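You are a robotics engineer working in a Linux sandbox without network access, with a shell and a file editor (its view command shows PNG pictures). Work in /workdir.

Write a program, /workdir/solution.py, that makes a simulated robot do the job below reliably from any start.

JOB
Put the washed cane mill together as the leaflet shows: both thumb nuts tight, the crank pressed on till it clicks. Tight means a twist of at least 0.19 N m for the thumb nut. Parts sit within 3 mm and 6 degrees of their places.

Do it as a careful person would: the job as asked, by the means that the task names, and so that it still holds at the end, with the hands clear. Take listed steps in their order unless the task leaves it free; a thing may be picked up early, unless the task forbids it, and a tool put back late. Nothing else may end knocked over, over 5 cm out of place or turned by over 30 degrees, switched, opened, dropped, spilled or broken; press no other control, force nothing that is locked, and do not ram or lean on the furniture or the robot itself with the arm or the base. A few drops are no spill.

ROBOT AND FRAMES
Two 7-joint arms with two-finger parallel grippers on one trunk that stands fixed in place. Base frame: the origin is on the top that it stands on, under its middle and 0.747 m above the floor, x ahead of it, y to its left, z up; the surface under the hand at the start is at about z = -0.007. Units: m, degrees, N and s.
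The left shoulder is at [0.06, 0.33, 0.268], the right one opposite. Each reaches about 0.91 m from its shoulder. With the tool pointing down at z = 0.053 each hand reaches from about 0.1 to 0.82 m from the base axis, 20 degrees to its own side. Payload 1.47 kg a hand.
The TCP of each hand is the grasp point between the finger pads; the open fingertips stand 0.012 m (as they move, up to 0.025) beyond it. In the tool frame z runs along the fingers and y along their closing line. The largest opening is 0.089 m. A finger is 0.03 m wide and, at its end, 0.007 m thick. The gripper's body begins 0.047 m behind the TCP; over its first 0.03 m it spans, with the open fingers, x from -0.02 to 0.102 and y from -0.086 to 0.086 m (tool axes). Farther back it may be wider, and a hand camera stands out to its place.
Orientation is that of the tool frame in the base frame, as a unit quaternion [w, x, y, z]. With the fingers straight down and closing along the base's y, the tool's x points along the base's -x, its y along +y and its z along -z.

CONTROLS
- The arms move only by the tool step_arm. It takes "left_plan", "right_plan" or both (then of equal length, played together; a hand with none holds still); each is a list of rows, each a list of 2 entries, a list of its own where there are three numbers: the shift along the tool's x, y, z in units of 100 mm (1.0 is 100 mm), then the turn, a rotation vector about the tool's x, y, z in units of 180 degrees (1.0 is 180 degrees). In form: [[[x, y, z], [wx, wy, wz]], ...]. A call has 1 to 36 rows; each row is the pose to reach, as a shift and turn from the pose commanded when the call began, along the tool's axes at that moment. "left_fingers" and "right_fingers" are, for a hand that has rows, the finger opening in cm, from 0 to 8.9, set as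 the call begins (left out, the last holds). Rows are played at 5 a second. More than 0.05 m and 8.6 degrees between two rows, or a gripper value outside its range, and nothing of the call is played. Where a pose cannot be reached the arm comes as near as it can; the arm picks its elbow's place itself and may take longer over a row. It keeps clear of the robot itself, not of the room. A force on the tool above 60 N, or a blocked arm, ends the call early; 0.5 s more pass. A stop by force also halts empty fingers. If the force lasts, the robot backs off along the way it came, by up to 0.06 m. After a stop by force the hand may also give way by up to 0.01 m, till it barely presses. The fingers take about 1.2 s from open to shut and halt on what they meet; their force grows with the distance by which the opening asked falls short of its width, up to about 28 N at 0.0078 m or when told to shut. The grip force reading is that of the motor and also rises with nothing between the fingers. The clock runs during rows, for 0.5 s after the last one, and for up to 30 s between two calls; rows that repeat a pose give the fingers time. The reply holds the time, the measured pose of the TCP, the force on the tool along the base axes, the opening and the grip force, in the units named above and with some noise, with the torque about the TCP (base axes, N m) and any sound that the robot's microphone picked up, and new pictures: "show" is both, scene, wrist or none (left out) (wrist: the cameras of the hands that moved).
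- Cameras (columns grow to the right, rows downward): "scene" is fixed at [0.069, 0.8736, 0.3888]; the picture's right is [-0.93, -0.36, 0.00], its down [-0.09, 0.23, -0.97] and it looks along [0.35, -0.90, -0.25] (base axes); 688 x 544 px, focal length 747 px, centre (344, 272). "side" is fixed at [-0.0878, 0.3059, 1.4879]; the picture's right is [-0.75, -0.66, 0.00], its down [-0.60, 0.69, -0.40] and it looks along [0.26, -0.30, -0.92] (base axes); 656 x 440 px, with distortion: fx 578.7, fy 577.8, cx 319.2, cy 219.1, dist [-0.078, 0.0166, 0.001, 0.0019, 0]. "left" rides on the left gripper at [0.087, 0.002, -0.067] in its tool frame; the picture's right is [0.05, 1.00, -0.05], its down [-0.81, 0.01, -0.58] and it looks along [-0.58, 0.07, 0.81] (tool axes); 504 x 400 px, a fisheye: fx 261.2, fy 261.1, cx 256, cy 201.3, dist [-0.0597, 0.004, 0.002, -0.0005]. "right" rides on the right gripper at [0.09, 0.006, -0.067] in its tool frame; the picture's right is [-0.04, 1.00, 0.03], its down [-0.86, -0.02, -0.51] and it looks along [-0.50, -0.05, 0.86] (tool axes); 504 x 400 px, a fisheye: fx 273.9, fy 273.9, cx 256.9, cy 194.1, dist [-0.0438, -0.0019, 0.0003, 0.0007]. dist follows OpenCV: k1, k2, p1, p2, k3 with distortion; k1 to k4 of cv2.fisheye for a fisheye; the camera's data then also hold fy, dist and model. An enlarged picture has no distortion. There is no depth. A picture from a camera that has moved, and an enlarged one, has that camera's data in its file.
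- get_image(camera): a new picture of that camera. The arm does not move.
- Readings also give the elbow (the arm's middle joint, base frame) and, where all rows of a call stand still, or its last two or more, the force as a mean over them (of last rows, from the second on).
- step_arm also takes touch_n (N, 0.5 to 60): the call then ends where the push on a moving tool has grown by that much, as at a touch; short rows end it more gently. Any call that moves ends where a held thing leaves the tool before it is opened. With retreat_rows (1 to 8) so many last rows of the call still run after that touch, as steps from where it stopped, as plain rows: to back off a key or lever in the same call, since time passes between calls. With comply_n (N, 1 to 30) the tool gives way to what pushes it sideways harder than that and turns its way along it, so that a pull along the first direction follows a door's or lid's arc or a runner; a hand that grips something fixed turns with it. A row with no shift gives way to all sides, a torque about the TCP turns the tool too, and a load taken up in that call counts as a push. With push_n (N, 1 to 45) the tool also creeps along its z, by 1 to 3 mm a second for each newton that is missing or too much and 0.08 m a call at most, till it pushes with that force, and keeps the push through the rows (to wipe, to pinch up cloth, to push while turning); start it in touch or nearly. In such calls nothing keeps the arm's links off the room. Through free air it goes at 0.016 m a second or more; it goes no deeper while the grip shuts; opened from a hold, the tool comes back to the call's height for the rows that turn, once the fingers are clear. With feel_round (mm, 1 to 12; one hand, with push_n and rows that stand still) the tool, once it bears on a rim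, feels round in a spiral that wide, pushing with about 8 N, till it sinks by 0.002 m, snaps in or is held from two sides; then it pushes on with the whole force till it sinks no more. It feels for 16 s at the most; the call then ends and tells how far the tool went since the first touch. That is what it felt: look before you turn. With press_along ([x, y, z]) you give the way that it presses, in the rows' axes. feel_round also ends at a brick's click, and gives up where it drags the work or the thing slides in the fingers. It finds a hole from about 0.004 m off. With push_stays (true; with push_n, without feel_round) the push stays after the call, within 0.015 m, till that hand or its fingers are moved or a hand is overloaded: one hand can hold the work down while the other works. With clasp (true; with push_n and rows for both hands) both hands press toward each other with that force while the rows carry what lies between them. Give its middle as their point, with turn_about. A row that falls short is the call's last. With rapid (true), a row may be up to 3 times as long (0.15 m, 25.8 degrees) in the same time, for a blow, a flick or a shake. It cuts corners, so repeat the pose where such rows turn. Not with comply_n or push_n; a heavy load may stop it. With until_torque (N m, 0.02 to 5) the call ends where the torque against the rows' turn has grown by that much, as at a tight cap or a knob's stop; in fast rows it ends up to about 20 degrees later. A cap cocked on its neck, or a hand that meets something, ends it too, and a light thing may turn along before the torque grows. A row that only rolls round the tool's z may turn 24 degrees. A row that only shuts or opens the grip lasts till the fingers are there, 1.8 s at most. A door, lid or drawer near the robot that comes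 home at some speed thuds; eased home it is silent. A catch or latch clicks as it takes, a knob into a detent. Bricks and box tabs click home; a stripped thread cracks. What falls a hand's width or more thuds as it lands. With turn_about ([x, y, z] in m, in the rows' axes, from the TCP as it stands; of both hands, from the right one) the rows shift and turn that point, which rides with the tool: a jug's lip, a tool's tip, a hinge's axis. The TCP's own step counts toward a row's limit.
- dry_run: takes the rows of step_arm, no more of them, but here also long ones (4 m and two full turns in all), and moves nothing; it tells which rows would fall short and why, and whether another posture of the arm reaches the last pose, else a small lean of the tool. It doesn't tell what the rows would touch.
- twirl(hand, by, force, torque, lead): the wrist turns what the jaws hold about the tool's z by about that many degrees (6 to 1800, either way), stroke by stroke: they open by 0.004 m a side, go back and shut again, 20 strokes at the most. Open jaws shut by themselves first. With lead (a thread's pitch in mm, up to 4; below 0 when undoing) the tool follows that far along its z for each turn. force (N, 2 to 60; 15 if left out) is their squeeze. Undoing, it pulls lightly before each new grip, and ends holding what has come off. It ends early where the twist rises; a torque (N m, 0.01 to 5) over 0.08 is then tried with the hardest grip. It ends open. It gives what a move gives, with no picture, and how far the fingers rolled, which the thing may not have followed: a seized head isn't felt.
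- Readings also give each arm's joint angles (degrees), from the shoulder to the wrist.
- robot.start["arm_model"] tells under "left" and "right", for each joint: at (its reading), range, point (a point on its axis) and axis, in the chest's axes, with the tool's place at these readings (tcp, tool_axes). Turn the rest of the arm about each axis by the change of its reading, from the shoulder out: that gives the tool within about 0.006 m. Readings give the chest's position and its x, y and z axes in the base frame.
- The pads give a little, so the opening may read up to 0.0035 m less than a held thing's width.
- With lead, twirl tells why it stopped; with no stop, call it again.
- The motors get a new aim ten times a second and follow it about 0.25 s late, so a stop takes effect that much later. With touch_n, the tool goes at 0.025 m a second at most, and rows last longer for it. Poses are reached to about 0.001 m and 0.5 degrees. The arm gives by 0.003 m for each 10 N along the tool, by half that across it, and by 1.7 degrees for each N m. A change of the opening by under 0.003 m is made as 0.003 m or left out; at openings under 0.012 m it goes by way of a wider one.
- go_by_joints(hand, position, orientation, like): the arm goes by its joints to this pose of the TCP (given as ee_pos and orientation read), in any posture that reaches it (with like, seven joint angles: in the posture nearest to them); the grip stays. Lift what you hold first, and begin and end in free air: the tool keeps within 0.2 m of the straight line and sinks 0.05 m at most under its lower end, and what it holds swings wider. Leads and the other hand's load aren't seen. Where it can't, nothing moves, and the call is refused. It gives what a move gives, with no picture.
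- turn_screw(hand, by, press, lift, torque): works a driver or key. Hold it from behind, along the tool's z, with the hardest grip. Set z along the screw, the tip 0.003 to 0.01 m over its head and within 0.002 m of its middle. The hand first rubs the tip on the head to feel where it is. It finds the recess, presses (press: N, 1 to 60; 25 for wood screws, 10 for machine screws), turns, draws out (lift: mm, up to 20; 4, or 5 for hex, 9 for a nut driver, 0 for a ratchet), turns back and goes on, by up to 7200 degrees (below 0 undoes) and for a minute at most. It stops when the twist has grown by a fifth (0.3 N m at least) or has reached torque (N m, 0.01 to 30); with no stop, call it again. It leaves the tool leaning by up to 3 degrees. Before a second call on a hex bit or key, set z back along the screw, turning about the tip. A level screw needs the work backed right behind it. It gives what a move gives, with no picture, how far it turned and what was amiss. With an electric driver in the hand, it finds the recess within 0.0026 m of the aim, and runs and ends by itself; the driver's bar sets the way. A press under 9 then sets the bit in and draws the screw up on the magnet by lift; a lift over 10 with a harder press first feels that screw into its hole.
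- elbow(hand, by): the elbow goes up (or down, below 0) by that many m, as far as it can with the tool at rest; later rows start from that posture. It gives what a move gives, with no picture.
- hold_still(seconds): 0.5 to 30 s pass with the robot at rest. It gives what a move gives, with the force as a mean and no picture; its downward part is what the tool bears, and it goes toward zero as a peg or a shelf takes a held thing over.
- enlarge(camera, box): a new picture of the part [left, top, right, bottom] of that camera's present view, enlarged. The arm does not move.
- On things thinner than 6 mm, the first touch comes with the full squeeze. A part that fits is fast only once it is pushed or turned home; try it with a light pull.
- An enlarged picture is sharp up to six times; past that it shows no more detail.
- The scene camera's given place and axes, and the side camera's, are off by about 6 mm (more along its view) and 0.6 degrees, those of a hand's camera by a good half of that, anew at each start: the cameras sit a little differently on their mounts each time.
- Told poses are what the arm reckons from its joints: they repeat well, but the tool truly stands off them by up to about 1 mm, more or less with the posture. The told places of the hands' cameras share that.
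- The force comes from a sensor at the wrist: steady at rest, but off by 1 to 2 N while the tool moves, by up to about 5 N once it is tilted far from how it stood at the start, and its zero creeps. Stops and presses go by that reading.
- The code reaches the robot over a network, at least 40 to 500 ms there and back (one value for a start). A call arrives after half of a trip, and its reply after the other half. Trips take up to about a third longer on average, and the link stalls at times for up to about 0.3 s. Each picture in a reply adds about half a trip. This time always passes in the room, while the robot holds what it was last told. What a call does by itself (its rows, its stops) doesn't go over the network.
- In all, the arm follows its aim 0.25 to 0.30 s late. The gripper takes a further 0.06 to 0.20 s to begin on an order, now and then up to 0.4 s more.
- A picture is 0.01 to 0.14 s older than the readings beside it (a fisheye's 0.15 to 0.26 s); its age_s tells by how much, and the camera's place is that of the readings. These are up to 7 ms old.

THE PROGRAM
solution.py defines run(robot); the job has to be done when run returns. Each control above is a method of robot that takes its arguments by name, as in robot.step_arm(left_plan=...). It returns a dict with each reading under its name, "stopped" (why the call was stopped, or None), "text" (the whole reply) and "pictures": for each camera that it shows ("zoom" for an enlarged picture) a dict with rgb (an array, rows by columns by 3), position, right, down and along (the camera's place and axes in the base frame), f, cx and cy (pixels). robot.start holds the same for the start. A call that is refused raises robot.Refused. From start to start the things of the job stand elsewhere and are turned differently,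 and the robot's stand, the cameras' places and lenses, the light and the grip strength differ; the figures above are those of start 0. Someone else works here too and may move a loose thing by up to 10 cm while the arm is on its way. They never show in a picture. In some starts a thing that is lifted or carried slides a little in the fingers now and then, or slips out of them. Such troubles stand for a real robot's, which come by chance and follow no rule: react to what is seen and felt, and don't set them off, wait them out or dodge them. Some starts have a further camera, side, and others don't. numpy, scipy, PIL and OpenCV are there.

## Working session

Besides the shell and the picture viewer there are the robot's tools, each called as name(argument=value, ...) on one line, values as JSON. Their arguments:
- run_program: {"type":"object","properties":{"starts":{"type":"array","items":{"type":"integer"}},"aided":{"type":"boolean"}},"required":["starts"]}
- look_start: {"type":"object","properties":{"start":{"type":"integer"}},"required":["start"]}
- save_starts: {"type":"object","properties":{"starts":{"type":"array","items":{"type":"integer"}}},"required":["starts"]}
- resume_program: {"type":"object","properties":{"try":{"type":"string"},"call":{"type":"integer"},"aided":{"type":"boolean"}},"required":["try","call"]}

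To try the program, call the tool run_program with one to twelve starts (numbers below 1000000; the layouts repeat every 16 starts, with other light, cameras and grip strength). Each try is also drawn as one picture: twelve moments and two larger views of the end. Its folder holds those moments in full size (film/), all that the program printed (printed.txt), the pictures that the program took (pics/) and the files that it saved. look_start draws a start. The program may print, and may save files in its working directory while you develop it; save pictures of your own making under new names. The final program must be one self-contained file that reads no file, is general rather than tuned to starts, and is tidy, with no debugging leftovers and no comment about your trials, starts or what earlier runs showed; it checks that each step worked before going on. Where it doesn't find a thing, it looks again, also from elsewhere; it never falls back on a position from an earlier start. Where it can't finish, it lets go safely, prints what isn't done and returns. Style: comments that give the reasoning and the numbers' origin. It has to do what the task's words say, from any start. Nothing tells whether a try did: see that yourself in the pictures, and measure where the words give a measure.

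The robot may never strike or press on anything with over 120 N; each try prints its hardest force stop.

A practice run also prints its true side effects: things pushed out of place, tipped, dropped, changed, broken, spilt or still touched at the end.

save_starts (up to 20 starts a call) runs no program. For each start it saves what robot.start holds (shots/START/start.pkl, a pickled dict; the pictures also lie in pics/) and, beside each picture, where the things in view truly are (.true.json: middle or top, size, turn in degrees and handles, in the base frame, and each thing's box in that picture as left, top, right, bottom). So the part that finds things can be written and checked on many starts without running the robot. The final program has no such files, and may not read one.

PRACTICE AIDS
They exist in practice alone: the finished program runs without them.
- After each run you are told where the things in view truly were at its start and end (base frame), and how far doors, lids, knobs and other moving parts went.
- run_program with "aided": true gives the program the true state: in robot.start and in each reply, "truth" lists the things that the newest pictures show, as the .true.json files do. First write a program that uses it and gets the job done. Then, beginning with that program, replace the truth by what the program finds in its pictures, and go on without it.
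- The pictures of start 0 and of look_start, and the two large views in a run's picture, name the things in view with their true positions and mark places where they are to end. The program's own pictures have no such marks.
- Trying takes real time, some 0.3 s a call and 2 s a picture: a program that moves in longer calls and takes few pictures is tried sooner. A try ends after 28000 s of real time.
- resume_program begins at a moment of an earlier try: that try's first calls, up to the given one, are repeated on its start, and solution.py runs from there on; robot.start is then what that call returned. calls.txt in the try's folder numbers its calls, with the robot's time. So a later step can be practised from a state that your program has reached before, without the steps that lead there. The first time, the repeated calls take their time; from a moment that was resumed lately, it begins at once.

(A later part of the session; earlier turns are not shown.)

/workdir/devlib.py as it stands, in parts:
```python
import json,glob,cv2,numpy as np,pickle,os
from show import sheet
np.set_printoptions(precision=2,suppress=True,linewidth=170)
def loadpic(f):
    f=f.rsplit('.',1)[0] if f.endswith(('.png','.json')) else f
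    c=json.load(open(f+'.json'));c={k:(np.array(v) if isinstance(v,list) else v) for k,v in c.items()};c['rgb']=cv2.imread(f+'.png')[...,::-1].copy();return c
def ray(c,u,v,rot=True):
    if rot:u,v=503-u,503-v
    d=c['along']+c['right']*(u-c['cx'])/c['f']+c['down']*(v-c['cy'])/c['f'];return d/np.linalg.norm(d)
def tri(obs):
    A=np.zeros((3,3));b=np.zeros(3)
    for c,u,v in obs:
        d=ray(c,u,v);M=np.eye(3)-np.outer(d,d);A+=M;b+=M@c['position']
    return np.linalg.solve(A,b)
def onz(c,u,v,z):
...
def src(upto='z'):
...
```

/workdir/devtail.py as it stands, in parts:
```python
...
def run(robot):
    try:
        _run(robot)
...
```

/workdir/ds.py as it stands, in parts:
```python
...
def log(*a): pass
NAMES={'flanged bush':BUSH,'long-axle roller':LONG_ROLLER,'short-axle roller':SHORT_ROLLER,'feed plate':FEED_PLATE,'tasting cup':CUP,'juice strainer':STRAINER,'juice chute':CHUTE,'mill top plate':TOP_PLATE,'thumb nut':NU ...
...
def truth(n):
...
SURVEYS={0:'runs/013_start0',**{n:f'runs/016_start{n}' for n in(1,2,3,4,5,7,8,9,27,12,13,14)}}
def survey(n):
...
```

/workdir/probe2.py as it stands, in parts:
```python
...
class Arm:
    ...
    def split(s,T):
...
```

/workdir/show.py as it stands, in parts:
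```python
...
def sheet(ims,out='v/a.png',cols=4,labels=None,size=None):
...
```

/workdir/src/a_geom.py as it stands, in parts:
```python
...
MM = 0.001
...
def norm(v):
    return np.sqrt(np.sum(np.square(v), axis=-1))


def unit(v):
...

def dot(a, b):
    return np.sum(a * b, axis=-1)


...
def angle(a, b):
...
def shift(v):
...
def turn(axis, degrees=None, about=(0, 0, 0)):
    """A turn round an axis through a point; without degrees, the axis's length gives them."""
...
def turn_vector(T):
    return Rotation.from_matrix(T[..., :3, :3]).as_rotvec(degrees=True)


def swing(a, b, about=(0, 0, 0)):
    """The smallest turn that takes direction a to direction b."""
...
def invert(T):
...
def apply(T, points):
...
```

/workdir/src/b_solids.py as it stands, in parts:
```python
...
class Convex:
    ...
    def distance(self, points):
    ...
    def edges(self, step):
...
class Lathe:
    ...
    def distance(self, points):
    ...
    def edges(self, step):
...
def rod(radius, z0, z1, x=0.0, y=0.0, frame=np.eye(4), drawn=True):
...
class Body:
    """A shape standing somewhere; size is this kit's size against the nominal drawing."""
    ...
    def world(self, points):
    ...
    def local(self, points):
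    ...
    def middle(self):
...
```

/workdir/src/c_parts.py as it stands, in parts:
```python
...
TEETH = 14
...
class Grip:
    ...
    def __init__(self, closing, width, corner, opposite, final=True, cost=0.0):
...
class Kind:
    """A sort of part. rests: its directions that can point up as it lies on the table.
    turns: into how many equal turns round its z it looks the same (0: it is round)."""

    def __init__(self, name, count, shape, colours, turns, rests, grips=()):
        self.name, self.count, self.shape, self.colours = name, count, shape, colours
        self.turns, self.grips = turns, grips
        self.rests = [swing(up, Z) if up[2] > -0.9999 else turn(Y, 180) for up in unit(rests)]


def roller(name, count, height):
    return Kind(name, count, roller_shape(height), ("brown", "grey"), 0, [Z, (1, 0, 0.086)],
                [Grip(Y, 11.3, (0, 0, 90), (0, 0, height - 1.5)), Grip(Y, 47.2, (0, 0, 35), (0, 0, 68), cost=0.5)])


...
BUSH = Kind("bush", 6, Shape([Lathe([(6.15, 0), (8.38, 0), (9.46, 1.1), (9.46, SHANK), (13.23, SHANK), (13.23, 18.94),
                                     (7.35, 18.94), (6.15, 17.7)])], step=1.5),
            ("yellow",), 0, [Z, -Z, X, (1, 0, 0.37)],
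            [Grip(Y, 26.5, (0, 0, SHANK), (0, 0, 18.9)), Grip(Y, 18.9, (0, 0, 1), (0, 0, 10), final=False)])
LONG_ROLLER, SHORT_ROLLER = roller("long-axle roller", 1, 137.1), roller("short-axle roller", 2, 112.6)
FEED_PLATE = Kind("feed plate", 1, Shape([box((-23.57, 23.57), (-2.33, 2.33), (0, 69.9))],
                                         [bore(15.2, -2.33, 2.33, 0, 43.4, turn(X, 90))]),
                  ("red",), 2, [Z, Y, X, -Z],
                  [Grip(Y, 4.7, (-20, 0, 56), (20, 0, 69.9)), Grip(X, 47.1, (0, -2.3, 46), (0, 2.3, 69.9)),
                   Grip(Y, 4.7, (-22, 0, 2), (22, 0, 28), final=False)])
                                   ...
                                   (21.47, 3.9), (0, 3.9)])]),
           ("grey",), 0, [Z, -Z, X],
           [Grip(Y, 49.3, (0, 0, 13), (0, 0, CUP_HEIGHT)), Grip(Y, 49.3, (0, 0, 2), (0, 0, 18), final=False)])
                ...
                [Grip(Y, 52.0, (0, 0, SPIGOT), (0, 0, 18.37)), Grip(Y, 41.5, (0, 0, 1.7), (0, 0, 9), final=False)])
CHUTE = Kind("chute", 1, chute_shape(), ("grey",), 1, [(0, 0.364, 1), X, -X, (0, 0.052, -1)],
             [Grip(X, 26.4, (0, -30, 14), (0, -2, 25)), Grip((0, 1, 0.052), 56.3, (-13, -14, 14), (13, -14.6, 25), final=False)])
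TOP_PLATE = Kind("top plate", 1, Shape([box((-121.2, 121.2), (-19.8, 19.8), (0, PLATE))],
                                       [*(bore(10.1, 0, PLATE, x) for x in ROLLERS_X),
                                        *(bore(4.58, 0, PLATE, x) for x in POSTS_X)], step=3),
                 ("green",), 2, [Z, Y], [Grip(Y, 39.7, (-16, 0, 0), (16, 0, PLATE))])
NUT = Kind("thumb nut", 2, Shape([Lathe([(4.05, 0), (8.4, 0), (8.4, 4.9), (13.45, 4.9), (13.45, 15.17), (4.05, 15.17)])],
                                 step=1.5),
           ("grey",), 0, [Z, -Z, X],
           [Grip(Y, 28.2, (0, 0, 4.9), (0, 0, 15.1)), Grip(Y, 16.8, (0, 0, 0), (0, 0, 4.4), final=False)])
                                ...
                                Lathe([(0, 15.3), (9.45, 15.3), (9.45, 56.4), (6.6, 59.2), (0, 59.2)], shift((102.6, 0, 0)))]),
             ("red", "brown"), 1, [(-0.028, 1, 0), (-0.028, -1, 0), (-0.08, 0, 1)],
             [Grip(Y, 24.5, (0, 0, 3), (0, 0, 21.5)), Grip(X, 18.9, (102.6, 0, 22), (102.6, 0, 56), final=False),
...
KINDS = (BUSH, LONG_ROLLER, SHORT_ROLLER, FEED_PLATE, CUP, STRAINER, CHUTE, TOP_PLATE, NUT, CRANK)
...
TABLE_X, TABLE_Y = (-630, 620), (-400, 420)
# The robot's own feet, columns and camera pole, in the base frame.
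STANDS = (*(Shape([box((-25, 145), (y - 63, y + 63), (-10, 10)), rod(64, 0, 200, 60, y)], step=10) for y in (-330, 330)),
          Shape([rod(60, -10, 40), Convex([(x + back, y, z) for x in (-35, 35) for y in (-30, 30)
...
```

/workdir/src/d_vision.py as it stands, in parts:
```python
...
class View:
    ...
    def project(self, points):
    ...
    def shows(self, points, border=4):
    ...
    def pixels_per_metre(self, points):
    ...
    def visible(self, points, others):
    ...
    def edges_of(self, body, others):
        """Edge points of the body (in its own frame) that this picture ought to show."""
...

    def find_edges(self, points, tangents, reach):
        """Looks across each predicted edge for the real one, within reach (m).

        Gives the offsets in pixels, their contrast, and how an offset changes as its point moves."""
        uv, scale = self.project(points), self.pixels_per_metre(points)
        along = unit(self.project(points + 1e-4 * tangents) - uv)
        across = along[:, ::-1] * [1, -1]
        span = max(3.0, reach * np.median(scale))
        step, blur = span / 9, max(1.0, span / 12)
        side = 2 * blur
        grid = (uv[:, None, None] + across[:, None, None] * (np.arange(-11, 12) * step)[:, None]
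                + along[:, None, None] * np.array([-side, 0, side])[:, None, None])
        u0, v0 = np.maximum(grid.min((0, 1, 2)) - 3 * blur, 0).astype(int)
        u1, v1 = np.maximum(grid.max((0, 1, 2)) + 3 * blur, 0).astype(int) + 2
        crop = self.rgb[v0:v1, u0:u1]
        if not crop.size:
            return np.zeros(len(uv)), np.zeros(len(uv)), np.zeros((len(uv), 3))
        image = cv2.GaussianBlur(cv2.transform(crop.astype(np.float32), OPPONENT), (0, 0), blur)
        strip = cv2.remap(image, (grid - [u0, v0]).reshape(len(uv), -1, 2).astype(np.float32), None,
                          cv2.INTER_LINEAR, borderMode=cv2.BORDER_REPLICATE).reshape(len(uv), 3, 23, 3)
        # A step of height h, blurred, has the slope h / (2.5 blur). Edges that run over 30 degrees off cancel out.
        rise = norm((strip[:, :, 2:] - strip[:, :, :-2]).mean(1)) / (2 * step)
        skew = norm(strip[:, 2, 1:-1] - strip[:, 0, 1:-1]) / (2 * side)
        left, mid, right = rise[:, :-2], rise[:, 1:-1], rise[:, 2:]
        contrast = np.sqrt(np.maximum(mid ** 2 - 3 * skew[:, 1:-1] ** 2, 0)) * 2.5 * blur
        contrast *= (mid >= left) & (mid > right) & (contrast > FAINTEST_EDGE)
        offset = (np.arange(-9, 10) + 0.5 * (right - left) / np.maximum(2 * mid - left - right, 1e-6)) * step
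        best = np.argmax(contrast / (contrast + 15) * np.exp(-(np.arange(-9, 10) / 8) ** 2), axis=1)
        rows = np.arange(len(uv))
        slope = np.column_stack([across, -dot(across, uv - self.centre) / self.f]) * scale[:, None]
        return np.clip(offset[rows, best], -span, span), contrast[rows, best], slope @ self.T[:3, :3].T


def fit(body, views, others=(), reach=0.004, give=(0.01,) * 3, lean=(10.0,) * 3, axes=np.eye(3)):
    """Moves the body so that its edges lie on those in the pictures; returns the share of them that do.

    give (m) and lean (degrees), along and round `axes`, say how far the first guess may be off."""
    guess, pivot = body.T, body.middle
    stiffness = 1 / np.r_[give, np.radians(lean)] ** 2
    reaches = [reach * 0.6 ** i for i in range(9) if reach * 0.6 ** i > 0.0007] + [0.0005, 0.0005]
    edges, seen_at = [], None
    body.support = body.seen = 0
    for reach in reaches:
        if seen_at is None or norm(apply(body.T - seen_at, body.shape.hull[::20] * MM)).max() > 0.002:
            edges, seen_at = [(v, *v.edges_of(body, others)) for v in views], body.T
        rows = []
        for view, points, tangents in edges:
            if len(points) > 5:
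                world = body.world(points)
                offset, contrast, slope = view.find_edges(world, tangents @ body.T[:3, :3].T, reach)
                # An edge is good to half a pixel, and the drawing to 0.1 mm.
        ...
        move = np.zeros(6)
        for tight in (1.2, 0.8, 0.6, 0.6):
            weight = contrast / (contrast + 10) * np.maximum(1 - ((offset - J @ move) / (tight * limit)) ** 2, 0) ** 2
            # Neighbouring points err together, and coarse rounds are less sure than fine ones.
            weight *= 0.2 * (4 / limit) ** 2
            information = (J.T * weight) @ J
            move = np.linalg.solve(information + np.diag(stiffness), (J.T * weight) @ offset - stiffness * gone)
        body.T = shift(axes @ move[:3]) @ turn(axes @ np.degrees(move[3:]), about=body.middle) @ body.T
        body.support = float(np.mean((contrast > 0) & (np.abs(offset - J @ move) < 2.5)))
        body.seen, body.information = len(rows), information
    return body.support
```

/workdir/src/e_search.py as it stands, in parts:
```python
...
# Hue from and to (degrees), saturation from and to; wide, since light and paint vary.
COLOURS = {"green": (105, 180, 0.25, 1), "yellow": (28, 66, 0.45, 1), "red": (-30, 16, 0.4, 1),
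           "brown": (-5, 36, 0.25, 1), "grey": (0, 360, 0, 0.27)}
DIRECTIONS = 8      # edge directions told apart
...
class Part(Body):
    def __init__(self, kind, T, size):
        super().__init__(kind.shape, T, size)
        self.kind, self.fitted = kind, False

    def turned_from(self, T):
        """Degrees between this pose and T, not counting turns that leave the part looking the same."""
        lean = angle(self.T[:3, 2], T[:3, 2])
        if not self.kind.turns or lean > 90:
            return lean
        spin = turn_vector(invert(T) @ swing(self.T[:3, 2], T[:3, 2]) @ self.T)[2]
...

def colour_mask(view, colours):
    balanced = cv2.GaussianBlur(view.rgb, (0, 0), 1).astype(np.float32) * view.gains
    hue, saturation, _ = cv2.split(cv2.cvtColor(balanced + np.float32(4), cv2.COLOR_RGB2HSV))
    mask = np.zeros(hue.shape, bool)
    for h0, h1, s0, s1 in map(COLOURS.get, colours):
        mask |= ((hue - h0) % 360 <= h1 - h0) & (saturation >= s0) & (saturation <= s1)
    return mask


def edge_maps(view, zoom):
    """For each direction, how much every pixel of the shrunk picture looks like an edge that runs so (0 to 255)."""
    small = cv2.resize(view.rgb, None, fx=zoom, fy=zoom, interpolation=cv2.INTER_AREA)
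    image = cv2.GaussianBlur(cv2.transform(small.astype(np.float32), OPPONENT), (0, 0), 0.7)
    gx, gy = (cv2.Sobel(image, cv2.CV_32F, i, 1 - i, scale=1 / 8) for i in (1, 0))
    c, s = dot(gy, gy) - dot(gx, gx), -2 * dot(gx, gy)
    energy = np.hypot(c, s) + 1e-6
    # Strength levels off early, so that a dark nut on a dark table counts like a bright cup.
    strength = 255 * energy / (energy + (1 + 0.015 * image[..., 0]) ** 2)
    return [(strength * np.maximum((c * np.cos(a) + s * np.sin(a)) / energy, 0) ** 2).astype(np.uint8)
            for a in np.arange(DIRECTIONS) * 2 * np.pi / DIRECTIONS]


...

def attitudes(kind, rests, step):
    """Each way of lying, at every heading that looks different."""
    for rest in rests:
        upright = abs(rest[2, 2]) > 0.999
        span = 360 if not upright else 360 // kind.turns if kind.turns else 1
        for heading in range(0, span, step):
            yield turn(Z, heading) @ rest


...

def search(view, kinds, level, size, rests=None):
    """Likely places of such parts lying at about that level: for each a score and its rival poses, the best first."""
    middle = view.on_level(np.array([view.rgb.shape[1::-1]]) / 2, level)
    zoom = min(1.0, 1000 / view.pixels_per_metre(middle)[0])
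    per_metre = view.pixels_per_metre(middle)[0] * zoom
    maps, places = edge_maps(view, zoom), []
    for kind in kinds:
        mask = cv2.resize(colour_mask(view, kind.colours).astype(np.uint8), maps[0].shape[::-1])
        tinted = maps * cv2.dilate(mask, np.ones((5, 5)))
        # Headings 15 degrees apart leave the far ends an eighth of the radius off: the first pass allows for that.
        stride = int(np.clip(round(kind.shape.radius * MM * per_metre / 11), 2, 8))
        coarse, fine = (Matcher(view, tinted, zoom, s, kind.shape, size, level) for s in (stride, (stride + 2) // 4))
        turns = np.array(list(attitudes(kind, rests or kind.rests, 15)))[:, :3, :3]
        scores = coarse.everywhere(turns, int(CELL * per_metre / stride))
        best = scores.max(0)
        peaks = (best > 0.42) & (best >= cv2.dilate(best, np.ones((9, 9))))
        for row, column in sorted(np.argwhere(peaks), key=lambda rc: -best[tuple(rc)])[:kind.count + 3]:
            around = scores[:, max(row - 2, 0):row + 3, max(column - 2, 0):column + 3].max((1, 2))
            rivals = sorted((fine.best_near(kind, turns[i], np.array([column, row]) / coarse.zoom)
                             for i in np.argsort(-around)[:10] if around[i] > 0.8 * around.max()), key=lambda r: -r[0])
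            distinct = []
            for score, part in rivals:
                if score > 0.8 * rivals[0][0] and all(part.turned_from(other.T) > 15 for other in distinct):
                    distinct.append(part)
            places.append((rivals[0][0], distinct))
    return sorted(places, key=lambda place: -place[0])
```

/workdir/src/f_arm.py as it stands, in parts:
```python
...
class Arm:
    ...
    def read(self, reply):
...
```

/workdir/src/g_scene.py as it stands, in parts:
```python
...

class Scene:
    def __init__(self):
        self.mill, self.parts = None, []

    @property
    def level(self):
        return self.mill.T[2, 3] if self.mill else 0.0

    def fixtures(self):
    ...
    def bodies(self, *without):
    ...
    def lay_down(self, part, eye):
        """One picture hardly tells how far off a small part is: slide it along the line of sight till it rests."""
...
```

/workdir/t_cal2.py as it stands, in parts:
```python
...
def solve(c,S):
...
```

```bash
cd /workdir && export OPENBLAS_NUM_THREADS=1 && python3 - <<'E'
s=open('src/d_vision.py').read()
s=s.replace('''"""Moves the body so that its edges lie on those in the pictures; returns the share of them that do.
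''','''"""Moves the body so that its edges lie on those in the pictures; returns the share of them that do,
    in the direction where it is least: a plank's joint or a board's rim bears out one direction alone.
''')
s=s.replace("    body.support = body.seen = 0\n","    body.support = body.seen = body.evidence = 0\n")
s=s.replace('''        body.support = float(np.mean((contrast > 0) & (np.abs(offset - J @ move) < 2.5)))
        body.seen, body.information = len(rows), information
    return body.support
''','''    found, normals = (contrast > 0) & (np.abs(offset - J @ move) < 2.5), unit(J[:, :3])
    slack = 0.12 * len(found) * np.eye(3)
    shares = np.linalg.solve(normals.T @ normals + slack, normals[found].T @ normals[found] + found.mean() * slack)
    body.support, body.seen = np.linalg.eigvals(shares).real.min(), len(found)
    body.evidence = 2 * found.sum() - len(found)
    return body.support
''')
open('src/d_vision.py','w').write(s)
s=open('src/e_search.py').read()
s=s.replace('''COLOURS = {"green": (105, 180, 0.25, 1), "yellow": (28, 66, 0.45, 1), "red": (-30, 16, 0.4, 1),
           "brown": (-5, 36, 0.25, 1), "grey": (0, 360, 0, 0.27)}''','''COLOURS = {"green": (105, 185, 0.18, 1), "yellow": (26, 72, 0.4, 1), "red": (-30, 22, 0.38, 1),
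           "brown": (-5, 36, 0.25, 1), "grey": (0, 360, 0, 0.2)}''')
s=s.replace('''def colour_mask(view, colours):
    balanced = cv2.GaussianBlur(view.rgb, (0, 0), 1).astype(np.float32) * view.gains
    hue, saturation, _ = cv2.split(cv2.cvtColor(balanced + np.float32(4), cv2.COLOR_RGB2HSV))
''','''def colour_mask(rgb, gains, colours):
    hue, saturation, _ = cv2.split(cv2.cvtColor(rgb * gains + np.float32(4), cv2.COLOR_RGB2HSV))
''')
s=s.replace('''def edge_maps(view, zoom):
    """For each direction, how much every pixel of the shrunk picture looks like an edge that runs so (0 to 255)."""
    small = cv2.resize(view.rgb, None, fx=zoom, fy=zoom, interpolation=cv2.INTER_AREA)
    image = cv2.GaussianBlur(cv2.transform(small.astype''','''def edge_maps(rgb):
    """For each direction, how much every pixel looks like an edge that runs so (0 to 255)."""
    image = cv2.GaussianBlur(cv2.transform(rgb.astype''')
s=s.replace('''    maps, places = edge_maps(view, zoom), []
    for kind in kinds:
        mask = cv2.resize(colour_mask(view, kind.colours).astype(np.uint8), maps[0].shape[::-1])
        tinted = maps * cv2.dilate(mask, np.ones((5, 5)))
''','''    small = cv2.resize(view.rgb, None, fx=zoom, fy=zoom, interpolation=cv2.INTER_AREA)
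    maps, places = edge_maps(small), []
    for kind in kinds:
        tinted = maps * cv2.dilate(colour_mask(small, view.gains, kind.colours).astype(np.uint8), np.ones((5, 5)))
''')
s=s.replace("def search(view, kinds, level, size, rests=None):","def search(view, kinds, level, size):").replace("attitudes(kind, rests or kind.rests, 15)","attitudes(kind)")
s=s.replace("def attitudes(kind, rests, step):","def attitudes(kind):").replace("    for rest in rests:\n        upright","    for rest in kind.rests:\n        upright").replace("range(0, span, step)","range(0, span, 15)")
s=s.replace('''        self.kind, self.fitted = kind, False
''','''        self.kind, self.fitted = kind, False

    def overlaps(self, other):
        apart = norm(self.middle - other.middle)
        return apart < 0.012 or apart < self.radius + other.radius and any(
            np.mean(a.distance(b.world(b.shape.core)) < 0) > 0.08 for a, b in ((self, other), (other, self)))
''')
open('src/e_search.py','w').write(s)
s=open('src/c_parts.py').read()
s=s.replace('''("brown", "grey"), 0, [Z, (1, 0, 0.086)]''','''("brown", "grey"), TEETH, [Z, (1, 0, 0.086)]''')
open('src/c_parts.py','w').write(s)
s=open('src/g_scene.py').read()
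s=s.replace('''class Scene:''','''LIKELY, SURE = 0.52, 0.72       # likenesses: real parts reach 0.6 to 0.95, chance matches seldom 0.5


class Scene:''')
s=s.rstrip()+'''

    def short_of(self, kind):
        return kind.count - sum(part.kind is kind for part in self.parts)

    def on_table(self, point, border=0):
        x, y, _ = self.mill.local(point)
        return TABLE_X[0] + border < x < TABLE_X[1] - border and TABLE_Y[0] + border < y < TABLE_Y[1] - border

    def showing(self, part, views, share=0.5):
        """Of the pictures that show so much of the part, the best one from each standpoint."""
        core, others = part.world(part.shape.core[:50]), self.bodies(part)
        ranked = sorted(((view.visible(core, others).mean(), i) for i, view in enumerate(views) if view.shows(part.middle)))
        return list({tuple(views[i].eye.round(2)): views[i] for seen, i in ranked if seen > share}.values())[-3:]

    def likeness(self, part, views, reach=0.004, give=(0.005,) * 3, lean=(6, 6, 10), axes=np.eye(3)):
        """Fits the part to the pictures, and tells how well its edges and its colour are borne out."""
        others, tints = self.bodies(part), []
        fit(part, views, others, reach, give, lean, axes)
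        if part.kind.turns == TEETH:
            # Teeth that start far out of step don't pull into step by themselves.
            trials = [Body(part.shape, part.T @ turn(Z, third * 120 / TEETH), part.size) for third in (-1, 1)]
            for trial in trials:
                fit(trial, views, others, 0.002, give, lean, axes)
            vars(part).update(vars(max(part, *trials, key=lambda body: body.evidence)))
        core = part.world(part.shape.core[:50])
        for view in views:
            u, v = view.project(core[view.visible(core, others)]).round().astype(int).T
            if len(u):
                tints.append(colour_mask(view.rgb[None, v, u], view.gains, part.kind.colours).mean())
        part.likeness = part.support * min(np.mean(tints or [0]) / 0.6, 1)
        return part.likeness

    def examine(self, rivals, eye, views):
        """The rival pose that explains most edges. Rollers differ in their axles alone, so both are tried."""
        tried = [part for part in rivals[:4] if self.lay_down(part, eye)
                 and self.likeness(part, self.showing(part, views)) > 0.6 * LIKELY]
        best = max(tried, key=lambda part: part.evidence, default=None)
        if best and best.kind.turns == TEETH:
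            twin = Part(LONG_ROLLER if best.kind is SHORT_ROLLER else SHORT_ROLLER, best.T, best.size)
            self.likeness(twin, self.showing(best, views), reach=0.002)
            best = max(best, twin, key=lambda part: part.evidence)
        if best and len(self.showing(best, views)) < 2:
            best.likeness *= ONE_VIEW
        return best

    def recognise(self, views):
        """Adds the missing parts that these pictures show."""
        wanted, found, tried = [kind for kind in KINDS if self.short_of(kind)], [], []
        places = [(score, rivals, view.eye) for view in views
                  for score, rivals in search(view, wanted, self.level + 0.003, self.mill.size) if score > 0.45]
        for _, rivals, eye in sorted(places, key=lambda place: -place[0]):
            first, sure = rivals[0], [part for part in found if part.likeness > SURE]
            if (self.on_table(first.middle) and sum(part.kind is first.kind for part in sure) < self.short_of(first.kind)
                    and sum(kind is first.kind and norm(middle - first.middle) < 0.015 for kind, middle in tried) < 2
                    and self.lay_down(first, eye) and not any(map(first.overlaps, self.parts + sure))):
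                tried.append((first.kind, first.middle))
                found += filter(None, [self.examine(rivals, eye, views)])
        self.found = found  #D
        for part in sorted(found, key=lambda part: -part.likeness):
            if part.likeness > LIKELY and self.short_of(part.kind) and not any(map(part.overlaps, self.parts)):
                self.parts.append(part)
                log('found', part.kind.name, part.likeness, part.middle / MM, 'tilt', angle(part.T[:3, 2], Z))  #D


'''
s=s.replace('''LIKELY, SURE =''','''ONE_VIEW = 0.85     # what is seen from one side only counts for less
LIKELY, SURE =''')
open('src/g_scene.py','w').write(s)
E
cat > t_rec.py <<'E'
from ds import *
import ds
def one(n):
    sc,V=survey(n);t=truth(n);t0=time.process_time();ds.ONE_VIEW=0.95;sc.recognise(V);msg=[]
    for p in sc.parts:
        d=[norm(p.middle[:2]-x['centre'][:2]) for x in t if NAMES[x['name']] is p.kind]
        if d and min(d)>.008: msg.append(f'FALSE {p.kind.name} {p.likeness:.2f} {p.middle} tilt {angle(p.T[:3,2],Z):.0f}')
    for x in t:
        if not any(p.kind is NAMES[x['name']] and norm(p.middle[:2]-x['centre'][:2])<.008 for p in sc.parts): msg.append(f"MISS {x['name']} {x['centre']} "+str([(p.kind.name,round(float(p.likeness),2)) for p in sc.found if norm(p.middle[:2]-x['centre'][:2])<.02]))
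    print(n,len(sc.parts),len(sc.found),f'cpu {time.process_time()-t0:.0f}','low',[(p.kind.name[:6],round(float(p.likeness),2)) for p in sc.parts[-3:]],*msg,flush=True)
    return n,[(p.kind.name,p.T) for p in sc.parts]
if __name__=='__main__':
    from multiprocessing import Pool
    pickle.dump(dict(Pool(2).map(one,list(SURVEYS),1)),open('rec.pkl','wb'))
E
python3 t_rec.py
```

```text
0 17 71 cpu 31 low [('short-', 0.69), ('chute', 0.64), ('thumb ', 0.6)]
1 16 88 cpu 50 low [('short-', 0.59), ('thumb ', 0.58), ('chute', 0.54)] FALSE top plate 0.64 [0.28 0.08 0.04] tilt 94 MISS mill top plate [0.236, -0.216, 0.017] [('top plate', 0.46)] MISS tasting cup [0.105, -0.15, 0.012] [('cup', 0.39), ('cup', 0.37)]
2 15 63 cpu 51 low [('long-a', 0.66), ('thumb ', 0.64), ('bush', 0.52)] FALSE top plate 0.74 [0.29 0.16 0.05] tilt 93 MISS mill top plate [0.273, -0.123, 0.018] [] MISS juice chute [0.182, -0.109, 0.006] []
4 17 31 cpu 21 low [('short-', 0.68), ('long-a', 0.67), ('bush', 0.53)]
3 15 70 cpu 61 low [('short-', 0.7), ('long-a', 0.67), ('chute', 0.61)] MISS thumb nut [0.108, -0.148, 0.003] []
7 17 39 cpu 24 low [('long-a', 0.71), ('short-', 0.61), ('bush', 0.59)] FALSE bush 0.59 [ 0.33 -0.35  0.01] tilt 98 MISS flanged bush [0.289, 0.235, 0.013] [('bush', 0.45), ('bush', 0.37)]
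5 17 75 cpu 41 low [('cup', 0.71), ('chute', 0.67), ('bush', 0.62)] FALSE bush 0.62 [ 0.38 -0.5   0.02] tilt 92 MISS flanged bush [0.35, 0.18, 0.006] [('bush', 0.48), ('bush', 0.42)]
8 15 68 cpu 25 low [('short-', 0.69), ('thumb ', 0.65), ('bush', 0.54)] FALSE long-axle roller 0.70 [0.49 0.31 0.06] tilt 3 FALSE thumb nut 0.65 [ 0.27 -0.12  0.02] tilt 86 MISS long-axle roller [0.16, -0.072, 0.068] [('long-axle roller', 0.58), ('long-axle roller', 0.61), ('long-axle roller', 0.59), ('long-axle roller', 0.59)] MISS short-axle roller [0.493, 0.315, 0.055] [('short-axle roller', 0.68), ('long-axle roller', 0.69), ('long-axle roller', 0.7), ('long-axle roller', 0.7)] MISS flanged bush [0.27, 0.338, 0.013] [('bush', 0.5), ('bush', 0.49)] MISS thumb nut [0.419, -0.563, 0.005] [('thumb nut', 0.59), ('thumb nut', 0.59)]
9 16 57 cpu 32 low [('thumb ', 0.69), ('short-', 0.69), ('top pl', 0.69)]
27 15 63 cpu 29 low [('short-', 0.69), ('thumb ', 0.67), ('long-a', 0.58)] FALSE thumb nut 0.67 [0.54 0.14 0.02] tilt 93 MISS flanged bush [0.119, -0.238, 0.01] [] MISS flanged bush [0.224, -0.042, 0.015] [('bush', 0.35), ('bush', 0.47)] MISS thumb nut [0.366, -0.189, 0.009] [('thumb nut', 0.61), ('thumb nut', 0.64)]
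12 15 42 cpu 38 low [('short-', 0.66), ('thumb ', 0.59), ('chute', 0.54)] FALSE top plate 0.77 [0.37 0.   0.04] tilt 86 MISS flanged bush [0.327, 0.2, 0.014] [('bush', 0.46), ('bush', 0.41)] MISS mill top plate [0.262, -0.306, 0.02] [] MISS thumb nut [0.391, -0.259, 0.012] [('thumb nut', 0.35), ('thumb nut', 0.34)]
13 15 71 cpu 48 low [('bush', 0.64), ('long-a', 0.6), ('thumb ', 0.53)] MISS juice chute [0.168, -0.175, 0.006] [] MISS thumb nut [0.229, -0.004, 0.005] []
14 16 51 cpu 44 low [('bush', 0.68), ('thumb ', 0.65), ('short-', 0.63)] MISS feed plate [0.476, -0.395, 0.042] []
```

```bash
cd /workdir && export OPENBLAS_NUM_THREADS=1 && python3 - <<'E'
s=open('src/d_vision.py').read()
a=s.index("    guess, pivot = body.T, body.middle")
s=s[:a]+'''    guess, pivot, count = body.T, body.middle, 6 + 2 * len(views)
    # Pictures from different postures disagree by 0.15 % of their distance, so each may slide that far.
    slides = np.repeat([0.0015 * view.f if len(views) > 1 else 0.01 for view in views], 2)
    stiffness, slid = 1 / np.r_[give, np.radians(lean), slides] ** 2, np.zeros(len(slides))
    reaches = [reach * 0.55 ** i for i in range(9) if reach * 0.55 ** i > 0.0007] + [0.0005, 0.0005]
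    edges, seen_at = [], None
    body.support = body.seen = body.evidence = 0
    for reach in reaches:
        if seen_at is None or norm(apply(body.T - seen_at, body.shape.corners * MM)).max() > 0.004:
            edges, seen_at = [view.edges_of(body, others) for view in views], body.T
        rows = []
        for i, (view, (points, tangents)) in enumerate(zip(views, edges)):
            if len(points) > 5:
                world, J = body.world(points), np.zeros((len(points), count))
                offset, contrast, across, slope = view.find_edges(world, tangents @ body.T[:3, :3].T, reach,
                                                                  slid[2 * i:2 * i + 2])
                # An edge is good to half a pixel, and the drawing to 0.1 mm.
                scale = view.pixels_per_metre(world)
                noise = np.hypot(0.5, 0.0001 * scale)
                J[:, :3], J[:, 3:6], J[:, 6 + 2 * i:8 + 2 * i] = slope @ axes, np.cross(world - body.middle, slope) @ axes, across
                rows.append(np.column_stack([J / noise[:, None], offset / noise, contrast,
                                             np.maximum(reach * scale / noise, 4)]))
        if not rows:
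            return 0.0
        rows = np.vstack(rows)
        J, (offset, contrast, limit) = rows[:, :count], rows[:, count:].T
        gone = np.r_[(body.middle - pivot) @ axes, np.radians(turn_vector(body.T @ invert(guess))) @ axes, slid]
        move = np.zeros(count)
        for tight in (1.2, 0.8, 0.6, 0.6):
            weight = contrast / (contrast + 10) * np.maximum(1 - ((offset - J @ move) / (tight * limit)) ** 2, 0) ** 2
            # Neighbouring points err together, and coarse rounds are less sure than fine ones.
            weight *= 0.2 * (4 / limit) ** 2
            move = np.linalg.solve((J.T * weight) @ J + np.diag(stiffness), (J.T * weight) @ offset - stiffness * gone)
        body.T = shift(axes @ move[:3]) @ turn(axes @ np.degrees(move[3:6]), about=body.middle) @ body.T
        slid += move[6:]
'''+s[s.index("    found, normals = "):]
s=s.replace("def find_edges(self, points, tangents, reach):","def find_edges(self, points, tangents, reach, slide):")
s=s.replace("Gives the offsets in pixels, their contrast, and how","Gives the offsets in pixels, their contrast, their direction, and how")
s=s.replace("grid = (uv[:, None, None] + across","grid = (slide + uv[:, None, None] + across")
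s=s.replace("return np.zeros(len(uv)), np.zeros(len(uv)), np.zeros((len(uv), 3))","return np.zeros(len(uv)), np.zeros(len(uv)), across, np.zeros((len(uv), 3))")
s=s.replace("contrast[rows, best], slope @","contrast[rows, best], across, slope @")
open('src/d_vision.py','w').write(s)
s=open('src/a_geom.py').read()
s=s.replace('''    return Rotation.from_matrix(T[..., :3, :3]).as_rotvec(degrees=True)''','''    return Rotation.from_matrix(T[..., :3, :3]).as_rotvec(degrees=True)''')
s=s.replace("return np.sqrt(np.sum(np.square(v), axis=-1))",'return np.sqrt(dot(v, v))').replace("return np.sum(a * b, axis=-1)",'return np.einsum("...i,...i", a, b)')
open('src/a_geom.py','w').write(s)
s=open('src/c_parts.py').read()
s=s.replace('''rests: its directions that can point up as it lies on the table.
''','''rests: its directions that may point up as it is laid on the table; falls: further ones after a fall.
''')
s=s.replace("def __init__(self, name, count, shape, colours, turns, rests, grips=()):","def __init__(self, name, count, shape, colours, turns, rests, falls=(), grips=()):")
s=s.replace("        self.rests = [swing(up, Z) if up[2] > -0.9999 else turn(Y, 180) for up in unit(rests)]\n","""        self.rests, self.falls = ([turn(Y, 180) if angle(up, -Z) < 1 else swing(up, Z) for up in ups] for ups in (rests, falls))
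""")
for a,b in (("[Z, (1, 0, 0.086)],","[Z, (1, 0, 0.086)], [],"),("[Z, -Z, X, (1, 0, 0.37)],","[Z, X, (1, 0, 0.37)], [-Z],"),("[Z, Y, X, -Z],","[Z], [Y, X, -Z],"),("[Z, -Z, X],","[Z], [-Z, X],"),("[(0, 0.364, 1), X, -X, (0, 0.052, -1)],","[(0, 0.364, 1)], [X, -X, (0, 0.052, -1)],"),("2, [Z, Y], [","2, [Z], [Y], ["),("(-0.08, 0, 1)],","(-0.08, 0, 1)], [],")):
    assert a in s;s=s.replace(a,b)
s=s.replace("rod(64, 0, 200, 60, y)","rod(64, 0, 330, 60, y)")
open('src/c_parts.py','w').write(s)
s=open('src/e_search.py').read()
s=s.replace("def attitudes(kind):","def attitudes(kind, fallen):").replace("for rest in kind.rests:","for rest in kind.rests + kind.falls * fallen:").replace("def search(view, kinds, level, size):","def search(view, kinds, level, size, fallen=False):").replace("attitudes(kind)))","attitudes(kind, fallen)))")
open('src/e_search.py','w').write(s)
s=open('src/g_scene.py').read()
s=s.replace("def recognise(self, views):","def recognise(self, views, fallen=False):").replace("self.mill.size) if score","self.mill.size, fallen) if score")
open('src/g_scene.py','w').write(s)
E
cat > t_prof.py <<'E'
from t_rec import *
import cProfile,pstats
cProfile.run('one(3)','/tmp/p');pstats.Stats('/tmp/p').sort_stats('cumtime').print_stats(22)
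E
python3 t_prof.py | cut -c1-150 | grep -v '^$'
```

```text
3 15 40 cpu 37 low [('short-', 0.71), ('bush', 0.7), ('long-a', 0.66)] MISS thumb nut [0.108, -0.148, 0.003] []
Tue Jan  5 02:38:51 2027    /tmp/p
         15994180 function calls (15994002 primitive calls) in 37.431 seconds
   Ordered by: cumulative time
   List reduced from 422 to 22 due to restriction <22>
   ncalls  tottime  percall  cumtime  percall filename:lineno(function)
        1    0.000    0.000   37.431   37.431 {built-in method builtins.exec}
        1    0.000    0.000   37.431   37.431 <string>:1(<module>)
        1    0.001    0.001   37.431   37.431 /workdir/t_rec.py:3(one)
        1    0.017    0.017   37.204   37.204 <string>:977(recognise)
      209    0.006    0.000   28.360    0.136 <string>:964(examine)
      485    0.024    0.000   23.783    0.049 <string>:946(likeness)
      579    0.789    0.001   22.048    0.038 <string>:510(fit)
    22513    1.715    0.000   11.272    0.001 <string>:242(hides)
     5969    2.976    0.000   10.635    0.002 <string>:477(find_edges)
    83660    0.451    0.000   10.108    0.000 <string>:234(distance)
     2118    0.052    0.000    9.026    0.004 <string>:469(edges_of)
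     5256    0.508    0.000    8.776    0.002 <string>:457(visible)
       24    0.058    0.002    7.789    0.325 <string>:680(search)
    19892    0.030    0.000    6.790    0.000 <string>:295(hides)
   284563    6.546    0.000    6.546    0.000 {method 'reduce' of 'numpy.ufunc' objects}
   248408    3.072    0.000    6.192    0.000 <string>:105(distance)
     2621    0.054    0.000    5.865    0.002 <string>:259(seen_edges)
36386/36368    0.029    0.000    5.429    0.000 {built-in method builtins.sorted}
     7310    1.470    0.000    4.594    0.001 <string>:648(scores)
      240    0.063    0.000    3.595    0.015 <string>:661(everywhere)
   111870    2.377    0.000    3.465    0.000 <string>:160(distance)
      525    0.009    0.000    3.408    0.006 <string>:940(showing)
```

```bash
cd /workdir && export OPENBLAS_NUM_THREADS=1 && python3 t_rec.py
```

```text
0 17 23 cpu 10 low [('thumb ', 0.7), ('short-', 0.69), ('thumb ', 0.53)]
1 17 45 cpu 18 low [('thumb ', 0.61), ('short-', 0.59), ('top pl', 0.57)]
2 16 48 cpu 34 low [('thumb ', 0.66), ('long-a', 0.65), ('bush', 0.58)] FALSE chute 0.66 [ 0.05 -0.42  0.01] tilt 19 MISS juice chute [0.182, -0.109, 0.006] []
3 15 40 cpu 31 low [('short-', 0.71), ('bush', 0.7), ('long-a', 0.66)] MISS thumb nut [0.108, -0.148, 0.003] []
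4 17 31 cpu 16 low [('short-', 0.69), ('short-', 0.67), ('bush', 0.56)]
5 17 34 cpu 21 low [('short-', 0.71), ('cup', 0.68), ('bush', 0.6)] FALSE bush 0.60 [ 0.38 -0.5   0.02] tilt 92 MISS flanged bush [0.35, 0.18, 0.006] [('bush', 0.46), ('bush', 0.47), ('bush', 0.32)]
7 16 39 cpu 18 low [('bush', 0.76), ('long-a', 0.71), ('bush', 0.63)] FALSE bush 0.63 [ 0.33 -0.35  0.01] tilt 98 MISS short-axle roller [0.081, 0.449, 0.054] [] MISS flanged bush [0.289, 0.235, 0.013] [('bush', 0.48), ('bush', 0.47)]
8 16 47 cpu 17 low [('short-', 0.68), ('thumb ', 0.59), ('bush', 0.55)] FALSE long-axle roller 0.70 [0.49 0.31 0.06] tilt 3 MISS long-axle roller [0.16, -0.072, 0.068] [('long-axle roller', 0.59), ('long-axle roller', 0.6), ('long-axle roller', 0.58), ('long-axle roller', 0.58), ('thumb nut', 0.31)] MISS short-axle roller [0.493, 0.315, 0.055] [('short-axle roller', 0.69), ('long-axle roller', 0.7), ('long-axle roller', 0.7), ('long-axle roller', 0.68)]
9 16 26 cpu 17 low [('short-', 0.69), ('top pl', 0.69), ('thumb ', 0.68)]
27 15 28 cpu 14 low [('bush', 0.72), ('long-a', 0.72), ('short-', 0.7)] MISS flanged bush [0.119, -0.238, 0.01] [] MISS flanged bush [0.224, -0.042, 0.015] [('bush', 0.37), ('bush', 0.48)]
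12 16 44 cpu 21 low [('short-', 0.7), ('thumb ', 0.69), ('bush', 0.67)] MISS thumb nut [0.391, -0.259, 0.012] [('thumb nut', 0.32), ('thumb nut', 0.35)]
13 15 55 cpu 24 low [('top pl', 0.62), ('chute', 0.61), ('long-a', 0.6)] FALSE chute 0.61 [ 0.05 -0.47  0.01] tilt 20 MISS juice chute [0.168, -0.175, 0.006] [] MISS thumb nut [0.229, -0.004, 0.005] [] MISS thumb nut [0.353, -0.075, 0.007] [('thumb nut', 0.46), ('thumb nut', 0.47)]
14 16 31 cpu 25 low [('bush', 0.69), ('short-', 0.68), ('short-', 0.63)] MISS feed plate [0.476, -0.395, 0.042] []
```

```bash
cd /workdir && export OPENBLAS_NUM_THREADS=1 && cat >> ds.py <<'E'
def cropv(v,middle,r,bodies=(),others=(),S=300):
    u=v.project(np.array(middle));s=S/2/(r*v.pixels_per_metre(np.array(middle)))
    im=cv2.warpAffine(v.rgb,np.array([[s,0,S/2-s*u[0]],[0,s,S/2-s*u[1]]]),(S,S),flags=cv2.INTER_CUBIC)
    for b,c in zip(bodies,[(255,0,255),(0,255,255),(255,255,255)]*9):
        for w in (v.project(b.world(v.edges_of(b,[o for o in others if o is not b])[0]))-u)*s+S/2: cv2.circle(im,(int(w[0]+.5),int(w[1]+.5)),1 if S>=400 else 0,c,-1)
    return im
E
python3 - <<'E'
from ds import *
ims=[];lab=[]
for n,k,c,yaw in ((5,BUSH,[0.35, 0.18, 0.006],0),(27,BUSH,[0.224, -0.042, 0.015],0),(12,NUT,[0.391, -0.259, 0.012],0),(3,NUT,[0.108, -0.148, 0.003],0),(13,NUT,[0.229, -0.004, 0.005],0),(14,FEED_PLATE,[0.476, -0.395, 0.042],-83),(7,SHORT_ROLLER,[0.081, 0.449, 0.054],19),(8,SHORT_ROLLER,[0.493, 0.315, 0.055],85),(8,LONG_ROLLER,[0.16, -0.072, 0.068],-90),(1,TOP_PLATE,[0.236, -0.216, 0.017],-100)):
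    sc,V=survey(n);p=Part(k,shift(c)@turn(Z,yaw)@shift(-k.shape.middle*MM*sc.mill.size),sc.mill.size)
    v=min(V,key=lambda v:np.abs(v.project(p.middle)-252).max());sh=sc.showing(p,V);l=sc.likeness(p,[v])
    ims.append(cropv(v,c,p.radius*1.4,[p]+sc.fixtures()[3:6],sc.fixtures(),400));lab.append(f'{n} {l:.2f} s{p.support:.2f} n{len(sh)}')
sheet(ims,cols=5,labels=lab)
E
```

```text
(no output)
```

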